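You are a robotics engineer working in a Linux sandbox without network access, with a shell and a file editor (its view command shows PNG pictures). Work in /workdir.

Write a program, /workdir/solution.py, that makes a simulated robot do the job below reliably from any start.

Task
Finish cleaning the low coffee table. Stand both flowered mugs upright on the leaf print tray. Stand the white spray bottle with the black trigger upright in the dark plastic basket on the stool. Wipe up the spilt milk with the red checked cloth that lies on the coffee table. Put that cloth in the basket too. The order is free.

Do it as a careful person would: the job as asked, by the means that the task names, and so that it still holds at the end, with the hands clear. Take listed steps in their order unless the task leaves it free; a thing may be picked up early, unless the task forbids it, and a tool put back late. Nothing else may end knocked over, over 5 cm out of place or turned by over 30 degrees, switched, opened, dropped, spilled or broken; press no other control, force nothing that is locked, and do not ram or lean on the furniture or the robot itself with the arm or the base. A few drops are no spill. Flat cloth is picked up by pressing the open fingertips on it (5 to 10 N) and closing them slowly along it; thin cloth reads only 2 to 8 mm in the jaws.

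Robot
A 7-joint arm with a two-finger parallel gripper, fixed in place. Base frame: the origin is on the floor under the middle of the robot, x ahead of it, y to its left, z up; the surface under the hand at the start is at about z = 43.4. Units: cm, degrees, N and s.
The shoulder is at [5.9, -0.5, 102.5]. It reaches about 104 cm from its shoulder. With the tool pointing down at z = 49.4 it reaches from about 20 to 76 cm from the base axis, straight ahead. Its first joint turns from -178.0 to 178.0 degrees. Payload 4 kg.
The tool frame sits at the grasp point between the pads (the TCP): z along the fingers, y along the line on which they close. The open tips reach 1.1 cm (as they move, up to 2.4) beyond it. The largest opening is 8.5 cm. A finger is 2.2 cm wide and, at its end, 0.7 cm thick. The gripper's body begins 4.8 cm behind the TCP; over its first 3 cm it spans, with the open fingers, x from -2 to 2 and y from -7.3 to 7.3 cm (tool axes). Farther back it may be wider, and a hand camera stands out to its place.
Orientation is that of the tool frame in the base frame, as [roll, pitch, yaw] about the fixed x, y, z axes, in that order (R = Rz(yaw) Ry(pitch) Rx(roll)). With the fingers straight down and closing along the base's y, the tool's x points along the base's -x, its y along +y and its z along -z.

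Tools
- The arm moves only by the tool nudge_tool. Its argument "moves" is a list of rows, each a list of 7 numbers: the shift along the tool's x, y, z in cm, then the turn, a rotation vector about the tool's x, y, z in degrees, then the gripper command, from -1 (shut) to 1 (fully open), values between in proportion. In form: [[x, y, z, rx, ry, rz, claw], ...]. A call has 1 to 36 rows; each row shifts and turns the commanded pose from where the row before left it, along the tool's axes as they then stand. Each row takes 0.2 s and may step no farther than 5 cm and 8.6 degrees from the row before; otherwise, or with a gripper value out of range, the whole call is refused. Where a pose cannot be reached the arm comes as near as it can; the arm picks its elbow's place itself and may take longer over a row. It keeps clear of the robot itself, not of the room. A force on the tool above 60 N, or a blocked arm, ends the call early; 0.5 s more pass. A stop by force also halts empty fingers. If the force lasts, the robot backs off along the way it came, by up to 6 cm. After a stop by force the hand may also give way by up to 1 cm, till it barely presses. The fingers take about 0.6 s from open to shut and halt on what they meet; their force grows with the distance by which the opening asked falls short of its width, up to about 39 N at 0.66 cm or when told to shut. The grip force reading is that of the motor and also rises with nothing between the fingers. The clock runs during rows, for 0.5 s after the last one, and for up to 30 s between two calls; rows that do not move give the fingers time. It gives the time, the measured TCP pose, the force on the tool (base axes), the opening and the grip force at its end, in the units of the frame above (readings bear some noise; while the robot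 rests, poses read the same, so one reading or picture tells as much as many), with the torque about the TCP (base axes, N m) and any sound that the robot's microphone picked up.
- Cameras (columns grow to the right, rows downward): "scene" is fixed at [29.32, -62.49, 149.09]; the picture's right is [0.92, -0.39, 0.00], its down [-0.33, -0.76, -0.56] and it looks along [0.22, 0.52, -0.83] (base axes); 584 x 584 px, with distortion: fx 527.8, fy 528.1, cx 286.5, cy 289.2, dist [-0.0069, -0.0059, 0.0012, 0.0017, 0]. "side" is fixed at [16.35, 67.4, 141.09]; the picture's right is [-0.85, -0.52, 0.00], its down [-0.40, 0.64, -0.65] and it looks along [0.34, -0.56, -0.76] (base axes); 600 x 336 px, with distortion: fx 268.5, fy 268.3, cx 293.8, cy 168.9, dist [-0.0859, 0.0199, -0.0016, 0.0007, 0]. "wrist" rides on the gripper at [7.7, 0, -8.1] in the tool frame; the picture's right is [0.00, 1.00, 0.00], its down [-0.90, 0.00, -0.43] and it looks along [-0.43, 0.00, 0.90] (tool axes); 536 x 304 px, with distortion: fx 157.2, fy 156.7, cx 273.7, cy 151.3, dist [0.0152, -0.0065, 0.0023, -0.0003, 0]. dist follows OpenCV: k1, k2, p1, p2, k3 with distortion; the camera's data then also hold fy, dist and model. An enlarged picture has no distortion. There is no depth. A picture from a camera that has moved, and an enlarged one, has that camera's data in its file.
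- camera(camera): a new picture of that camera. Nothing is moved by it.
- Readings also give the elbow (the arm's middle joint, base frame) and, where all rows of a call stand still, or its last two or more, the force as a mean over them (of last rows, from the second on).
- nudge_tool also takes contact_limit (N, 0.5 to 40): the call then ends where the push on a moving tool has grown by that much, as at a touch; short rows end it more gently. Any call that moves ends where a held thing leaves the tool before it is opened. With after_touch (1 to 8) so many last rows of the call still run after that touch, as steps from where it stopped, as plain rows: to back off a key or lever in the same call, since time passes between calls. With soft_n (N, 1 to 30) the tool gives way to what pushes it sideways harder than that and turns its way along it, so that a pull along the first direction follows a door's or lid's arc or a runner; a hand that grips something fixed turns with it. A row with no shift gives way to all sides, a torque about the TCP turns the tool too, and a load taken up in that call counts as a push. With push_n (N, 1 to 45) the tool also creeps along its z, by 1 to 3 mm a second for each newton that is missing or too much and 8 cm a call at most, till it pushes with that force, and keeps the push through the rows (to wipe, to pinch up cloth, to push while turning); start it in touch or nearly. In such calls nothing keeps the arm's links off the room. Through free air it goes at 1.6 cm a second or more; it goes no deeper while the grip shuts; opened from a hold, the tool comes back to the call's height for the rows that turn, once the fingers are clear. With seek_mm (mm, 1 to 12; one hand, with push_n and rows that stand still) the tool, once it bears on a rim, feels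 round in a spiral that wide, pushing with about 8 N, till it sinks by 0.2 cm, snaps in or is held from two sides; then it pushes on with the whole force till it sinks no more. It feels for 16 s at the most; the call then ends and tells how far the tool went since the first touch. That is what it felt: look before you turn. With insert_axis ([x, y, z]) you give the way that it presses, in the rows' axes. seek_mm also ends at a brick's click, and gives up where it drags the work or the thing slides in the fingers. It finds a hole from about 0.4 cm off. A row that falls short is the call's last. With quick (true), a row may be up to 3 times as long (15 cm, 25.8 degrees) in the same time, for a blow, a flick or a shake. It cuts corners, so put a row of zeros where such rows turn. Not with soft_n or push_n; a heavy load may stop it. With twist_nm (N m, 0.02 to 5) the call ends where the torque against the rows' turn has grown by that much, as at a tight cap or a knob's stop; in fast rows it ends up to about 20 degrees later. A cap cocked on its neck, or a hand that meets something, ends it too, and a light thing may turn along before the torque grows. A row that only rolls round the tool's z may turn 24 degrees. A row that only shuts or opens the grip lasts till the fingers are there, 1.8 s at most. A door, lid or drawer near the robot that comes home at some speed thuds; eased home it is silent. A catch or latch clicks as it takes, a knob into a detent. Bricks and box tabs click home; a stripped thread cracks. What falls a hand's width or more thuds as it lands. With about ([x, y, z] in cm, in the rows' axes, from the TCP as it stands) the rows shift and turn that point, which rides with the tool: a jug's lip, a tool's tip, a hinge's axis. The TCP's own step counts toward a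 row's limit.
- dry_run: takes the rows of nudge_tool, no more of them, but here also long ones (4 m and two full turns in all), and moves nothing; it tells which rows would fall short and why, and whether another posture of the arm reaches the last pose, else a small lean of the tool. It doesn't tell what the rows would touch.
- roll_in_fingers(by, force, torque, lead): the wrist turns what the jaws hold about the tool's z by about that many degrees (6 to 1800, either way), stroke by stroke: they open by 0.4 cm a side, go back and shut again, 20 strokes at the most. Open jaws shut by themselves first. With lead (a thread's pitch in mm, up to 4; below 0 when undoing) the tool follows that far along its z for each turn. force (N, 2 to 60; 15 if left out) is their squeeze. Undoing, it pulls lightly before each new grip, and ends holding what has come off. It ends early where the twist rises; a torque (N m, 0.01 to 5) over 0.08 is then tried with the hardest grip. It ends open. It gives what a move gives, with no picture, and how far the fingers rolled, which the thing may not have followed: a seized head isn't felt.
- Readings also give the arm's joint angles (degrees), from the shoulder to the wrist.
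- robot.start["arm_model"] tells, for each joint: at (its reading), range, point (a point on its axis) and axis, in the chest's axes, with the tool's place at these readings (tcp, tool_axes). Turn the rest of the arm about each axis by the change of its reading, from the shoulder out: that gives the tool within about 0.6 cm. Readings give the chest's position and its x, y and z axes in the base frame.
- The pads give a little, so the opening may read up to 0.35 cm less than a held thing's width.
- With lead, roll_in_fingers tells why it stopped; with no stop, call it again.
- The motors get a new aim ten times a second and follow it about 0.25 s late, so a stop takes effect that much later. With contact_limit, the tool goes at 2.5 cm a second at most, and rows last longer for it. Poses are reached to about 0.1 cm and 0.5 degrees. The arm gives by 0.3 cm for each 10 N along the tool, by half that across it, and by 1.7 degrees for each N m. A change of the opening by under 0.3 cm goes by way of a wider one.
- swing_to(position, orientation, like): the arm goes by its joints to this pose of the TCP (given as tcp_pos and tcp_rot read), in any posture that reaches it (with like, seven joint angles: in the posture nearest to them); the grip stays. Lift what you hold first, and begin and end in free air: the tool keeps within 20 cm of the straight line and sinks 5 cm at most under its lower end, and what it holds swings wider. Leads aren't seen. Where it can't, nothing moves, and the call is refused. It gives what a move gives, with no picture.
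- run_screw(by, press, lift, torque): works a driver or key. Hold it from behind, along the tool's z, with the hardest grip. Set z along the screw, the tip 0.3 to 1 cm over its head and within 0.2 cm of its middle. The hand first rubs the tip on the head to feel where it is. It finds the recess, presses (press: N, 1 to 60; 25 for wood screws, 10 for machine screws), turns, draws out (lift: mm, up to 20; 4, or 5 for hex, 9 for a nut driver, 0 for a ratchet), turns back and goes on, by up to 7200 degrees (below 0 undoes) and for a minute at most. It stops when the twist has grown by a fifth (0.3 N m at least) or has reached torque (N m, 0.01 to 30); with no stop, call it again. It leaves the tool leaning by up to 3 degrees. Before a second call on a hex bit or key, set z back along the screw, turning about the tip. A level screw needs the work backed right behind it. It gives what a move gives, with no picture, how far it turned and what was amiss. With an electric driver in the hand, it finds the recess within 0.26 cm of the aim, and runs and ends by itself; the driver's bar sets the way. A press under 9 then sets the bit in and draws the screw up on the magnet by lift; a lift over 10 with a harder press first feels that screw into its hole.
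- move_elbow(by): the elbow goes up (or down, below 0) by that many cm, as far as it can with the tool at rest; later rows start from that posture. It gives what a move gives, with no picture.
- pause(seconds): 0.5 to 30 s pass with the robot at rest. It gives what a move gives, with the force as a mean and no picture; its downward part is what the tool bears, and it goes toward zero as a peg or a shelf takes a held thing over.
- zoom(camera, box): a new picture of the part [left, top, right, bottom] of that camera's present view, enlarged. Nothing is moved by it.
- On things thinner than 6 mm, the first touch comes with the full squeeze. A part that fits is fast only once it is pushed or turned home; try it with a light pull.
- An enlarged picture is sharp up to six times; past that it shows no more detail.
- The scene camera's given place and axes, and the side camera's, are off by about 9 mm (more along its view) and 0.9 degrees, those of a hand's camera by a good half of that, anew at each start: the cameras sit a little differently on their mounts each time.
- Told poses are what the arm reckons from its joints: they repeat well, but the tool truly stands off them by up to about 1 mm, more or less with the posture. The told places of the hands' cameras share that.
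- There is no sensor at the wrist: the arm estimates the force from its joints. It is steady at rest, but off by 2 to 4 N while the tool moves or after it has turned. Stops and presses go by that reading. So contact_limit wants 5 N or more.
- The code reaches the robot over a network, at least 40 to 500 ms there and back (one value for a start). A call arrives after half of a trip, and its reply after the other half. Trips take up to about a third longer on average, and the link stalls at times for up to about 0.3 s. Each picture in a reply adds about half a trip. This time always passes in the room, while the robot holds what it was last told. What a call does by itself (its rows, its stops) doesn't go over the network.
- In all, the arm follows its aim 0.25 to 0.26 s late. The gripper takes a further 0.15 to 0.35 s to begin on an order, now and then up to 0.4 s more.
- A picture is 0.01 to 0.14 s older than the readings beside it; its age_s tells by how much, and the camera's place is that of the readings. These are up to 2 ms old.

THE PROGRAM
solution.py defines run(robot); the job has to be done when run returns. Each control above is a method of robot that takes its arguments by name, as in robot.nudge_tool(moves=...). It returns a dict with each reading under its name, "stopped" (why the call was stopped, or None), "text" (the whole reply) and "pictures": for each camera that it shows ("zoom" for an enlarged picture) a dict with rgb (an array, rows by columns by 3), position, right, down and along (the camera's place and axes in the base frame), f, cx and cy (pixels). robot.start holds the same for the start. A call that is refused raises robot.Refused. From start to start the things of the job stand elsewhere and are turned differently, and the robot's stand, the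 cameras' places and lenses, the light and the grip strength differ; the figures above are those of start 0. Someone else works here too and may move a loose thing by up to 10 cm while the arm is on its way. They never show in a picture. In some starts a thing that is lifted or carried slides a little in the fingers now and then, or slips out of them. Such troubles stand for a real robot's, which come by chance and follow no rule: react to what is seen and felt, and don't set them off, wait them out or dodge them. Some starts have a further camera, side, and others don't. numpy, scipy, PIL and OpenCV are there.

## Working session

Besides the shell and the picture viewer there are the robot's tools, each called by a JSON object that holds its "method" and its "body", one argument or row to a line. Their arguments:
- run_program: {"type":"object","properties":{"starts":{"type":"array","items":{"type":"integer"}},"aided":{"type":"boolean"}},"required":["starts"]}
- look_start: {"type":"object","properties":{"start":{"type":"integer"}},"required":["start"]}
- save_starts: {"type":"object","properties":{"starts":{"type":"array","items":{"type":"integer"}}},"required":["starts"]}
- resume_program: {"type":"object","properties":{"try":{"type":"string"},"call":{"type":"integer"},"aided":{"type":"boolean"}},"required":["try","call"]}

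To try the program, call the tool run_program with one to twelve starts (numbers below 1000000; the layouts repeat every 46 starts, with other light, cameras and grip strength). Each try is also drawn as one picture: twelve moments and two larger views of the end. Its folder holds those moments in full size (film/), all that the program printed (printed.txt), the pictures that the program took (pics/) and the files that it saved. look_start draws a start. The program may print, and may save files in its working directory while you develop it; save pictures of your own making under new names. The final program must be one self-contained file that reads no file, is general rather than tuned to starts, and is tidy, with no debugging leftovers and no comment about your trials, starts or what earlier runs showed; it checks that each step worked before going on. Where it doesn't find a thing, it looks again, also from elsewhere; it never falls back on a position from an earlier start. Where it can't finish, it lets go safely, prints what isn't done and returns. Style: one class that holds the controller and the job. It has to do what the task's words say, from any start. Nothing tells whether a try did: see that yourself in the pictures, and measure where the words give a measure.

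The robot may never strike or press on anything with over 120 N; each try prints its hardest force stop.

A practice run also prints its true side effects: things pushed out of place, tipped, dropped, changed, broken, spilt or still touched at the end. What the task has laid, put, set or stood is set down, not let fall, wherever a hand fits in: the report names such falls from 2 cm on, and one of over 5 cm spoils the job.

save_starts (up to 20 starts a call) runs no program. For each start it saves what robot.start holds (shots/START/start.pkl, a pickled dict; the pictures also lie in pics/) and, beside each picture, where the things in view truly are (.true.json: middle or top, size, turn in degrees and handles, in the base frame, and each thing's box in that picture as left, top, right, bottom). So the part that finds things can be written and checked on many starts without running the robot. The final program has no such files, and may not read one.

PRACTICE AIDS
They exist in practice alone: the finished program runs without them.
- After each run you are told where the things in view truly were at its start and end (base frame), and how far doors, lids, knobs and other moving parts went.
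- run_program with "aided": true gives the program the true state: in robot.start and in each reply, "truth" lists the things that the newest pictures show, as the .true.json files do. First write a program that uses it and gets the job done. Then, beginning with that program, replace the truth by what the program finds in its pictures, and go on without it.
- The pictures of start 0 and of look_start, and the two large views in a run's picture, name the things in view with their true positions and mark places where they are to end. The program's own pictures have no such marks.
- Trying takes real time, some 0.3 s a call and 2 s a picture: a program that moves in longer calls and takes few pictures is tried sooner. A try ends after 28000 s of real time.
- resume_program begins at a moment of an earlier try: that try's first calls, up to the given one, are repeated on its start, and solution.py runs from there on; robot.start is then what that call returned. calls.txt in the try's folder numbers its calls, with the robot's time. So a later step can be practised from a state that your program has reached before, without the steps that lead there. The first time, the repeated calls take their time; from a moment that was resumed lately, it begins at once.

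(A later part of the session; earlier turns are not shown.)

{"method": "run_program", "body": {
  "starts": [0,46,138,20,66],
  "aided": true
}}

```text
start 0: the program ran to its end; ended at 80 s after 34 calls; force stops 0; side effects: mug tipped; cloth is still touched; picture: runs/040_start0/film.png
truly, at the start (base frame, cm): flowered mug middle [43.1, 44.7, 47.7], turned -122.0 degrees; leaf print tray top [67.6, 40.9, 43.7], turned 75.0 degrees; flowered mug middle [59.5, 10.6, 47.7], turned -82.0 degrees; spray bottle middle [77.0, -1.7, 52.0], turned -90.0 degrees; plastic basket top [61.4, -43.3, 45.3], turned 81.0 degrees; checked cloth middle [57.4, -4.4, 43.7], its own corners [[44.9, 9.5, 43.5], [43.6, -16.2, 43.5], [69.6, -17.7, 43.5], [69.0, 8.3, 43.5]], 98% lying open; plastic basket middle [61.4, -43.3, 50.7], turned 81.0 degrees; black spray nozzle middle [77.0, 4.2, 64.0], turned to 90.0 degrees (shut 0.0, open 90.0); spray head middle [77.0, -0.9, 54.6], turned -90.0 degrees; black spray trigger middle [77.0, 3.1, 60.6], turned to -0.0 degrees (shut 0.0, open 22.0)
truly, at the end (base frame, cm): flowered mug middle [43.1, 44.7, 47.7], turned -122.0 degrees; leaf print tray top [67.6, 40.9, 43.7], turned 75.0 degrees; flowered mug middle [57.4, -7.3, 46.2], turned -122.0 degrees; spray bottle middle [77.0, -1.7, 52.0], turned -90.0 degrees; plastic basket top [61.4, -43.3, 45.3], turned 81.0 degrees; checked cloth middle [53.9, -13.8, 44.3], its own corners [[41.9, -12.5, 43.5], [45.6, -21.0, 43.5], [68.6, -12.5, 43.7], [56.1, -4.6, 43.4]], 42% lying open; plastic basket middle [61.4, -43.3, 50.7], turned 81.0 degrees; spray head middle [77.0, -0.9, 54.6], turned -90.0 degrees; black spray trigger middle [77.0, 3.1, 60.6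], turned to -0.0 degrees (shut 0.0, open 22.0); plastic stool middle [62.2, -41.1, 22.5], turned -88.0 degrees; black spray nozzle middle [77.0, 4.2, 64.0], turned to 90.0 degrees (shut 0.0, open 90.0)
truly, parts that move: black spray nozzle turns from 0 (shut) to 90 (open) degrees: 90 at the start, 90 to 90 on the way, 90 at the end; black spray trigger turns from 0 (shut) to 22 (open) degrees: -0 at the start, -0 to -0 on the way, -0 at the end
0 5 taut d10 mv9.7 z48 t0 w0.19|a-8 j7 -68|r0 M0.23 F3 d9 mv1.1 z48 t0 w0.19|r1 M0.22 F3 d7 mv1.6 z48 t0 w0.19|r2 M0.39 F2 d7 mv0.7 z48 t0 w0.19|r3 M2.60 F26 d7 mv0.7 z48 t6 w0.19|drag d9 mv9.9 z47 t73 w0.19

start 46: the program ran to its end; ended at 66 s after 35 calls; force stops 0; side effects: mug tipped; cloth is still touched; picture: runs/040_start46/film.png
truly, at the start (base frame, cm): flowered mug middle [43.1, 44.7, 47.7], turned -122.0 degrees; leaf print tray top [67.6, 40.9, 43.7], turned 75.0 degrees; flowered mug middle [59.5, 10.6, 47.7], turned -82.0 degrees; spray bottle middle [77.0, -1.7, 52.0], turned -90.0 degrees; plastic basket top [61.4, -43.3, 45.3], turned 81.0 degrees; checked cloth middle [57.4, -4.4, 43.7], its own corners [[44.9, 9.5, 43.5], [43.6, -16.2, 43.5], [69.6, -17.7, 43.5], [69.0, 8.3, 43.5]], 98% lying open; plastic basket middle [61.4, -43.3, 50.7], turned 81.0 degrees; black spray nozzle middle [77.0, 4.2, 64.0], turned to 90.0 degrees (shut 0.0, open 90.0); spray head middle [77.0, -0.9, 54.6], turned -90.0 degrees; black spray trigger middle [77.0, 3.1, 60.6], turned to -0.0 degrees (shut 0.0, open 22.0)
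truly, at the end (base frame, cm): flowered mug middle [43.1, 44.7, 47.7], turned -122.0 degrees; leaf print tray top [67.6, 40.9, 43.7], turned 75.0 degrees; flowered mug middle [56.5, -6.6, 46.2], turned -110.0 degrees; spray bottle middle [77.0, -1.7, 52.0], turned -90.0 degrees; plastic basket top [61.4, -43.3, 45.3], turned 81.0 degrees; checked cloth middle [53.9, -14.8, 44.2], its own corners [[43.5, -11.0, 43.5], [45.6, -19.9, 41.0], [67.6, -13.8, 43.6], [51.9, -4.1, 43.6]], 41% lying open; plastic basket middle [61.4, -43.3, 50.7], turned 81.0 degrees; spray head middle [77.0, -0.9, 54.6], turned -90.0 degrees; black spray trigger middle [77.0, 3.1, 60.6], turned to -0.0 degrees (shut 0.0, open 22.0); plastic stool middle [62.2, -41.1, 22.5], turned -88.0 degrees; black spray nozzle middle [77.0, 4.2, 64.0], turned to 90.0 degrees (shut 0.0, open 90.0)
truly, parts that move: black spray nozzle turns from 0 (shut) to 90 (open) degrees: 90 at the start, 90 to 90 on the way, 90 at the end; black spray trigger turns from 0 (shut) to 22 (open) degrees: -0 at the start, -0 to -0 on the way, -0 at the end
46 5 taut d10 mv9.5 z48 t0 w0.19|a-9 j7 -75|r0 M-0.33 F4 d8 mv1.3 z48 t0 w0.19|r1 M0.00 F5 d7 mv1.1 z48 t0 w0.19|r2 M0.21 F3 d7 mv0.7 z48 t1 w0.19|r3 M2.55 F24 d7 mv0.6 z48 t8 w0.16|drag d9 mv9.1 z46 t86 w0.19

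start 138: the program ran to its end; ended at 73 s after 34 calls; force stops 0; side effects: mug tipped; cloth is still touched; picture: runs/040_start138/film.png
truly, at the start (base frame, cm): flowered mug middle [43.1, 44.7, 47.7], turned -122.0 degrees; leaf print tray top [67.6, 40.9, 43.7], turned 75.0 degrees; flowered mug middle [59.5, 10.5, 47.7], turned -82.0 degrees; spray bottle middle [77.0, -1.7, 52.0], turned -90.0 degrees; checked cloth middle [57.4, -4.5, 43.7], its own corners [[44.9, 9.5, 43.5], [43.6, -16.2, 43.5], [69.6, -17.7, 43.5], [69.0, 8.2, 43.5]], 98% lying open; plastic basket middle [61.4, -43.3, 50.7], turned 81.0 degrees; black spray nozzle middle [77.0, 4.2, 64.0], turned to 90.0 degrees (shut 0.0, open 90.0); black spray trigger middle [77.0, 3.1, 60.6], turned to -0.0 degrees (shut 0.0, open 22.0); spray head middle [77.0, -0.9, 54.6], turned -90.0 degrees
truly, at the end (base frame, cm): flowered mug middle [43.1, 44.7, 47.7], turned -122.0 degrees; leaf print tray top [67.6, 40.9, 43.7], turned 75.0 degrees; flowered mug middle [56.8, -7.5, 46.2], turned -120.0 degrees; spray bottle middle [77.0, -1.7, 52.0], turned -90.0 degrees; checked cloth middle [53.8, -14.2, 44.2], its own corners [[42.4, -11.1, 43.5], [47.3, -22.2, 42.7], [67.7, -15.3, 43.8], [50.6, -4.4, 43.8]], 42% lying open; plastic basket middle [61.4, -43.3, 50.7], turned 81.0 degrees; spray head middle [77.0, -0.9, 54.6], turned -90.0 degrees; black spray trigger middle [77.0, 3.1, 60.6], turned to -0.0 degrees (shut 0.0, open 22.0); plastic stool middle [62.2, -41.1, 22.5], turned -88.0 degrees; black spray nozzle middle [77.0, 4.2, 64.0], turned to 90.0 degrees (shut 0.0, open 90.0)
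truly, parts that move: black spray nozzle turns from 0 (shut) to 90 (open) degrees: 90 at the start, 90 to 90 on the way, 90 at the end; black spray trigger turns from 0 (shut) to 22 (open) degrees: -0 at the start, -0 to -0 on the way, -0 at the end
138 5 taut d9 mv10.0 z48 t0 w0.20|a-7 j7 -66|r0 M0.05 F4 d8 mv1.6 z48 t0 w0.20|r1 M0.07 F4 d7 mv1.3 z48 t0 w0.20|r2 M0.37 F3 d7 mv0.9 z48 t2 w0.20|r3 M2.38 F38 d8 mv0.9 z48 t9 w0.20|drag d8 mv11.2 z46 t86 w0.20

start 20: the program ran to its end; ended at 69 s after 34 calls; force stops 0; side effects: mug tipped; cloth is still touched; cloth was laid on the spill, not wiped over it; picture: runs/040_start20/film.png
truly, at the start (base frame, cm): flowered mug middle [56.2, 55.4, 47.7], turned -133.0 degrees; leaf print tray top [74.0, 31.5, 43.7], turned -90.0 degrees; flowered mug middle [49.9, 10.9, 47.7], turned 31.0 degrees; spray bottle middle [77.0, 1.5, 52.0], turned -90.0 degrees; plastic basket top [57.8, -41.6, 45.3], turned -178.0 degrees; checked cloth middle [57.0, -4.9, 43.5], its own corners [[43.9, 8.7, 43.8], [43.3, -17.3, 43.5], [69.5, -18.1, 43.5], [69.9, 8.0, 43.5]], 100% lying open; plastic basket middle [57.8, -41.6, 50.7], turned -178.0 degrees
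truly, at the end (base frame, cm): flowered mug middle [56.2, 55.4, 47.7], turned -133.0 degrees; leaf print tray top [74.0, 31.5, 43.7], turned -90.0 degrees; flowered mug middle [54.5, -6.3, 46.2], turned 90.0 degrees; spray bottle middle [77.0, 1.5, 52.0], turned -90.0 degrees; plastic basket top [57.8, -41.6, 45.3], turned -178.0 degrees; checked cloth middle [56.2, -12.9, 44.1], its own corners [[52.4, -12.5, 48.5], [56.8, -20.8, 43.6], [68.7, -19.5, 43.5], [59.3, 2.0, 43.5]], 51% lying open; plastic basket middle [57.8, -41.6, 50.7], turned -178.0 degrees; plastic stool middle [62.2, -41.1, 22.5], turned -88.0 degrees; spray head middle [77.0, 2.3, 54.6], turned -90.0 degrees; black spray trigger middle [77.0, 6.3, 60.6], turned to -0.0 degrees (shut 0.0, open 22.0); black spray nozzle middle [77.0, 7.4, 64.0], turned to 90.0 degrees (shut 0.0, open 90.0)
truly, parts that move: black spray trigger turns from 0 (shut) to 22 (open) degrees: -0 at the start, -0 to -0 on the way, -0 at the end; black spray nozzle turns from 0 (shut) to 90 (open) degrees: 90 at the start, 90 to 90 on the way, 90 at the end
20 5 taut d10 mv8.6 z48 t0 w0.18|a2 j7 -57|r0 M-0.02 F3 d8 mv1.2 z48 t0 w0.18|r1 M0.06 F2 d8 mv0.9 z48 t3 w0.18|r2 M0.32 F2 d7 mv1.2 z48 t3 w0.22|r3 M0.54 F6 d7 mv1.9 z48 t23 w0.18|drag d9 mv7.6 z46 t86 w0.18

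start 66: the program ran to its end; ended at 80 s after 33 calls; force stops 0; side effects: mug tipped; cloth is still touched; cloth was laid on the spill, not wiped over it; picture: runs/040_start66/film.png
truly, at the start (base frame, cm): flowered mug middle [56.2, 55.4, 47.7], turned -133.0 degrees; leaf print tray top [74.0, 31.5, 43.7], turned -90.0 degrees; flowered mug middle [49.9, 10.9, 47.7], turned 31.0 degrees; spray bottle middle [77.0, 1.5, 52.0], turned -90.0 degrees; plastic basket top [57.8, -41.6, 45.3], turned -178.0 degrees; checked cloth middle [57.0, -4.9, 43.5], its own corners [[43.9, 8.7, 43.8], [43.3, -17.3, 43.5], [69.5, -18.0, 43.5], [69.9, 8.0, 43.5]], 100% lying open; plastic basket middle [57.8, -41.6, 50.7], turned -178.0 degrees
truly, at the end (base frame, cm): flowered mug middle [56.2, 55.4, 47.7], turned -133.0 degrees; leaf print tray top [74.0, 31.5, 43.7], turned -90.0 degrees; flowered mug middle [55.7, -7.2, 46.3], turned 67.0 degrees; spray bottle middle [77.0, 1.5, 52.0], turned -90.0 degrees; plastic basket top [57.8, -41.6, 45.3], turned -178.0 degrees; checked cloth middle [55.6, -11.5, 44.2], its own corners [[50.0, -11.0, 48.0], [43.1, -12.7, 43.5], [66.9, -18.6, 43.5], [60.2, 0.3, 45.9]], 45% lying open; plastic basket middle [57.8, -41.6, 50.7], turned -178.0 degrees; plastic stool middle [62.2, -41.1, 22.5], turned -88.0 degrees; spray head middle [77.0, 2.3, 54.6], turned -90.0 degrees; black spray trigger middle [77.0, 6.3, 60.6], turned to -0.0 degrees (shut 0.0, open 22.0); black spray nozzle middle [77.0, 7.4, 64.0], turned to 90.0 degrees (shut 0.0, open 90.0)
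truly, parts that move: black spray trigger turns from 0 (shut) to 22 (open) degrees: -0 at the start, -0 to -0 on the way, -0 at the end; black spray nozzle turns from 0 (shut) to 90 (open) degrees: 90 at the start, 90 to 90 on the way, 90 at the end
66 5 taut d10 mv8.4 z48 t0 w0.23|a4 j7 -67|r0 M0.11 F2 d8 mv1.5 z48 t0 w0.23|r1 M-0.05 F2 d8 mv0.6 z48 t0 w0.23|r2 M0.03 F2 d7 mv1.3 z48 t3 w0.23|r3 M0.18 F4 d7 mv0.4 z48 t19 w0.23|drag d9 mv8.2 z46 t84 w0.23
```

```bash
cd /workdir/dev; ls; cat build.sh; wc -l src/*.py
```

```text
a.png
b.png
base.py
build.sh
closemugs.pkl
common.py
err.pkl
fallen2.pkl
fv.py
gains.pkl
job_before_ctx5.py
lg.py
lib.py
m1.py
m2.py
m3.py
m4.py
m5.py
m6.py
m7.py
m8.py
m9.py
mkb.py
o1
o2
pv.py
rl.py
s0.png
s1.png
s2.png
s3.png
s4.png
s5.png
show.py
sol_019.py
sol_028.py
sol_031.py
sol_032.py
sol_038.py
src
surveys.pkl
t1.py
t2.py
t3.py
t4.py
t5.py
t6.py
t7.py
t8.py
v1.py
v10.py
v11.py
v12.py
v13.py
v2.py
v3.py
v4.py
v5.py
v6.py
v7.py
v8.py
v9.py
w1.py
w2.py
zs.py
zz.py
#!/bin/sh
# build.sh final | dev | expN
cd /workdir/dev/src
case $1 in
final) cat geom.py vision.py job.py > ../../solution.py;;
dev) cat geom.py vision.py job.py devlog.py devrun.py > ../../solution.py;;
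*) cat geom.py vision.py job.py devlog.py devrun.py xb.py $1.py > ../../solution.py;;
esac
python3 -m py_compile ../../solution.py && wc -l ../../solution.py; rm -rf ../../__pycache__
   169 src/aided.py
    34 src/devlog.py
    64 src/devrun.py
    27 src/exp1.py
    25 src/exp10.py
    21 src/exp11.py
    17 src/exp12.py
    36 src/exp13.py
    43 src/exp14.py
    45 src/exp15.py
    50 src/exp16.py
    49 src/exp17.py
    44 src/exp18.py
    39 src/exp19.py
    40 src/exp2.py
    33 src/exp20.py
    28 src/exp3.py
    23 src/exp4.py
    17 src/exp5.py
    27 src/exp6.py
    17 src/exp7.py
    30 src/exp8.py
    17 src/exp9.py
    17 src/expbase.py
   246 src/geom.py
   747 src/job.py
   412 src/vision.py
    33 src/xb.py
  2350 total
```

```bash
cd /workdir/dev; cat src/geom.py
```

```text
"""Clear the coffee table: mugs onto the tray, spray bottle into the basket,
milk wiped up with the cloth, cloth into the basket.

Lengths are in cm and angles in degrees, in the robot's base frame.
"""
import itertools
from contextlib import suppress
from types import SimpleNamespace

import cv2
import numpy as np
from scipy import ndimage
from scipy.optimize import least_squares
from scipy.spatial import KDTree
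from scipy.spatial.transform import Rotation

# The things.
TABLE_Z = 43.4
FLOOR_COLOUR = np.array([162.0, 156.0, 131.0])
MUG_RADIUS, MUG_HEIGHT, HANDLE_REACH = 3.78, 8.5, 7.55
BOTTLE_RADIUS, BOTTLE_HEIGHT, HEAD_WIDTH = 4.4, 21.6, 1.9
TRAY_RIM_Z, TRAY_FLOOR_Z, TRAY_FLOOR = 45.0, 43.7, (13.5, 6.8)
BASKET_RIM_Z, BASKET_FLOOR_Z, BASKET_FLOOR, BASKET_LIP = 56.5, 45.3, (10.7, 7.3), 0.75

# Outlines from above. box: half length, half width and corner radius; rise: height over the
# thing's foot; contrast: paler (1) or darker (-1) than what is round it; step: grid of the
# search; filled: share of the inside that is white (if paler) or black (if darker).
SHAPES = {
    "tray": SimpleNamespace(box=(17.5, 10.0, 5.5), rise=1.6, contrast=1, step=0.7, filled=0.2),
    "basket": SimpleNamespace(box=(13.0, 9.6, 3.2), rise=11.2, contrast=-1, step=0.7, filled=0.6),
    "mug": SimpleNamespace(box=(MUG_RADIUS,) * 3, rise=MUG_HEIGHT, contrast=1, step=0.25),
    "bottle": SimpleNamespace(box=(3.9,) * 3, rise=10.0, contrast=1, step=0.4),
    "stand": SimpleNamespace(box=(12.5, 17.5, 0.5), rise=74.5),
}

# Grasps. rise: height over the thing's foot; width: what the fingers then read; opening: how wide
# they come and go; and the turns of the thing against the hand's heading, the leans and the tilts that serve.
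GRIPS = {
    "mug": SimpleNamespace(rise=5.7, width=7.3, opening=8.5, turns=(-50, -30, -15, 0, 15, 30, 50),
                           leans=range(0, 46, 5), tilts=(0,)),
    "bottle": SimpleNamespace(rise=20.4, width=2.1, opening=8.0, turns=(-40, -28, -15, 0, 15, 28, 40),
                              leans=range(0, 51, 10), tilts=range(-15, 16, 3)),
    "cloth": SimpleNamespace(rise=2.5, width=0.1, opening=3.0),
}
# The least and the greatest lean at which the hand can stand a mug on the table.
STANDING_LEANS = (-46, 68)
# Radius of the view that a held thing hides, and the height of its top over the fingers.
BULK = {"mug": (4.2, 3.0), "bottle": (4.8, -8.0), "cloth": (6.0, -3.0)}
# Gap under a carried thing, which may have slid down in the fingers.
HEADROOM = 5.5
TRAIL_Z = 114.0
TUMBLE_WRIST_Z = 116.0
MOST_TUMBLES = 3

# The arm and the hand.
SHOULDER = np.array([6.0, 0.0, 102.5])
HAND_LENGTH = 31.0
WRIST_NEAR, WRIST_FAR = 26.0, 72.6
HAND_CAMERA = np.array([7.7, 0.0, -8.1])
FULL_OPENING = 8.5
STAND = SimpleNamespace(kind="stand", xy=np.array([4.2, 5.2]), yaw=0.0, z=0.0)
UP = np.array([0.0, 0.0, 1.0])


# ---------------------------------------------------------------- geometry

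def changed(record, **fields):
    return SimpleNamespace(**{**vars(record), **fields})


def wrap(angle):
    return (angle + 180.0) % 360.0 - 180.0


def unit(angle):
    """Level unit vector(s) of a direction."""
    angle = np.radians(angle)
    return np.stack([np.cos(angle), np.sin(angle)], -1)


def bearing(vector):
    return float(np.degrees(np.arctan2(vector[1], vector[0])))


def norm(vectors):
    return np.linalg.norm(vectors, axis=-1)


def turned(points, angle):
    """Level points turned about the origin."""
    cos, sin = unit(angle)
    return np.asarray(points, float) @ np.array([[cos, sin], [-sin, cos]])


def at_height(points, z):
    points = np.asarray(points, float)[..., :2]
    return np.concatenate([points, np.broadcast_to(z, points.shape[:-1])[..., None]], -1)


def inset(points, thing, half):
    """How far points lie inside a rectangle of these half sizes round a thing."""
    return (np.asarray(half[:2]) - abs(turned(np.asarray(points)[..., :2] - thing.xy, -thing.yaw))).min(-1)


def polar(point):
    """Distance and bearing of a point as seen from the shoulder."""
    offset = np.asarray(point)[:2] - SHOULDER[:2]
    return float(norm(offset)), bearing(offset)


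def from_polar(distance, angle):
    return SHOULDER[:2] + distance * unit(angle)


def pose(point, heading, lean=0.0, tilt=0.0):
    """A hand pose. The camera side faces `heading`; from straight down, the
    fingers swing that way by `lean` and sideways by `tilt`."""
    return np.array([*point, heading, lean, tilt], float)


def axes(hand):
    """Rotation matrix of a hand pose."""
    heading, lean, tilt = hand[3:]
    return Rotation.from_euler("ZXY", [heading, 180.0 + tilt, lean], degrees=True).as_matrix()


def pose_of(point, matrix):
    heading, tilt, lean = Rotation.from_matrix(matrix * [1, -1, -1]).as_euler("ZXY", degrees=True)
    return pose(point, heading, -lean, tilt)


def raised(hand, z):
    return np.r_[hand[:2], z, hand[3:]]


def wrist_of(hand):
    return hand[:3] - HAND_LENGTH * axes(hand)[:, 2]


def twist(hand):
    """Heading of the hand against the direction in which the arm stretches."""
    return wrap(hand[3] - polar(hand)[1])


def strain(hand):
    """How awkward a pose is for the arm; infinite when out of reach."""
    wrist = wrist_of(hand)
    stretch = norm(wrist - SHOULDER)
    if not WRIST_NEAR < stretch < WRIST_FAR or polar(wrist)[0] < 22 or abs(twist(hand)) > 125:
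        return np.inf
    return (twist(hand) / 70) ** 2 + 0.4 * max(0.0, stretch - 70) + 0.4 * max(0.0, 30 - stretch)


def within_reach(hand):
    """The pose, shifted along the arm if the wrist could not get there."""
    hand = hand.copy()
    offset = wrist_of(hand) - SHOULDER
    stretch = np.clip(norm(offset), WRIST_NEAR, WRIST_FAR)
    level = np.sqrt(max(stretch ** 2 - offset[2] ** 2, 1.0))
    hand[:2] += offset[:2] * (level / norm(offset[:2]) - 1)
    return hand


def arc(start, end):
    """Poses along a way that bends round the robot."""
    first, last = (np.array([*polar(h), h[2], twist(h), h[4], h[5]]) for h in (start, end))
    steps = np.linspace(first, last, 25)[1:-1]
    wide = np.minimum(*(end[0] + 0.5 * abs(steps[:, 1] - end[1]) for end in (first, last)))
    steps[:, 0] = np.maximum(steps[:, 0], np.minimum(wide, 38.0))
    way = [within_reach(pose([*from_polar(distance, angle), z], angle + turn, lean, tilt))
           for distance, angle, z, turn, lean, tilt in steps]
    return [start, *way, end]


def timed(way, speed):
    """A way as poses 0.2 s apart; a fast one starts and ends softly."""
    way = np.array(way)
    way[:, 3] = np.unwrap(way[:, 3], period=360)
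    legs = np.diff(way, axis=0)
    run = np.r_[0, np.cumsum(np.maximum(norm(legs[:, :3]) / speed, norm(legs[:, 3:]) / 34) / 0.2 + 1e-9)]
    steps = np.convolve(np.ones(int(np.ceil(run[-1]))), np.ones(1 if speed < 5 else 3))
    marks = np.r_[0, np.cumsum(steps)] / steps.sum() * run[-1]
    return np.stack([np.interp(marks, run, column) for column in way.T], -1)


def hand_balls(opening):
    """Balls (x, y, z, radius) in the tool frame that cover the hand."""
    side = [(0, opening / 2 + 0.3, 0.5, 1.1), (0, opening / 2 + 0.6, -1.5, 1.3),
            (0, opening / 2 + 1.3, -3.5, 1.6), (0, 3.2 + opening / 4, -6.6, 2.1),
            (0, 4.0, -9.0, 2.4), (5.5, 2.8, -16.0, 2.6)]
    middle = [(0, 0, -9.5, 4.0), (0, 0, -14, 4.6), (0, 0, -20, 4.8), (0, 0, -26, 4.8), (0, 0, -32, 5.5),
              (8.3, 0, -9.3, 3.2), (-5.5, 0, -13.0, 3.0)]
    return np.array(side + [(x, -y, z, r) for x, y, z, r in side] + middle)


def posts(thing):
    """Upright cylinders (x, y, radius, top) that cover a thing."""
    if thing.kind in ("tray", "basket", "stand"):
        shape = SHAPES[thing.kind]
        points, normals = rounded_box(*shape.box, 1.5)
        return [(*point, 0.6, thing.z + shape.rise) for point in thing.xy + turned(points - 0.4 * normals, thing.yaw)]
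    parts = {"mug": [(0, MUG_RADIUS, MUG_HEIGHT), (4.8, 0.9, 7.8), (6.7, 0.9, 7.6)],
             "bottle": [(0, BOTTLE_RADIUS, 12.5), (-2.2, 1.4, BOTTLE_HEIGHT), (0, 1.7, BOTTLE_HEIGHT),
                        (2.8, 1.3, BOTTLE_HEIGHT), (5.2, 1.3, BOTTLE_HEIGHT)]}[thing.kind]
    return [(*(thing.xy + out * unit(thing.yaw)), radius, thing.z + top) for out, radius, top in parts]


def clearance(hand, opening, obstacles):
    """Smallest gap between the hand and a list of posts."""
    if not len(obstacles):
        return np.inf
    balls, obstacles = hand_balls(opening), np.asarray(obstacles)
    centres = hand[:3] + balls[:, :3] @ axes(hand).T
    beside = norm(centres[:, None, :2] - obstacles[:, :2]) - obstacles[:, 2]
    above = centres[:, None, 2] - obstacles[:, 3]
    return float((np.hypot(beside.clip(0), above.clip(0)) - balls[:, 3:]).min())


def over_stand(hand):
    """Cost of a pose that is close over the robot's own stand."""
    return 3.0 * max(0.0, 9.0 + inset(hand, STAND, SHAPES["stand"].box))


def held_turn(thing, grasp):
    """Direction of a thing against the hand that holds it; the pads turn the bottle's head square."""
    turn = wrap(thing.yaw - grasp[3])
    return 180.0 * round(turn / 180) if thing.kind == "bottle" else turn


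def crowding(gap):
    """Cost of passing something with this gap."""
    return 2.0 * max(0.0, 2.0 - gap) ** 2 + (30.0 if gap < 0.3 else 0.0)


def rounded_box(half_length, half_width, corner, spacing):
    """Evenly spaced points and outward normals round a rounded rectangle."""
    angles = np.concatenate([np.linspace(q, q + 90, 16) for q in (0, 90, 180, 270)])
    signs = np.repeat([(1, 1), (-1, 1), (-1, -1), (1, -1)], 16, 0)
    normals = unit(angles)
    ring = np.hstack([signs * (half_length - corner, half_width - corner) + corner * normals, normals])
    ring = np.vstack([ring, ring[:1]])
    run = np.r_[0, np.cumsum(norm(np.diff(ring[:, :2], axis=0)))]
    marks = np.linspace(0, run[-1], int(run[-1] / spacing), endpoint=False)
    ring = np.stack([np.interp(marks, run, column) for column in ring.T], -1)
    return ring[:, :2], ring[:, 2:]
```

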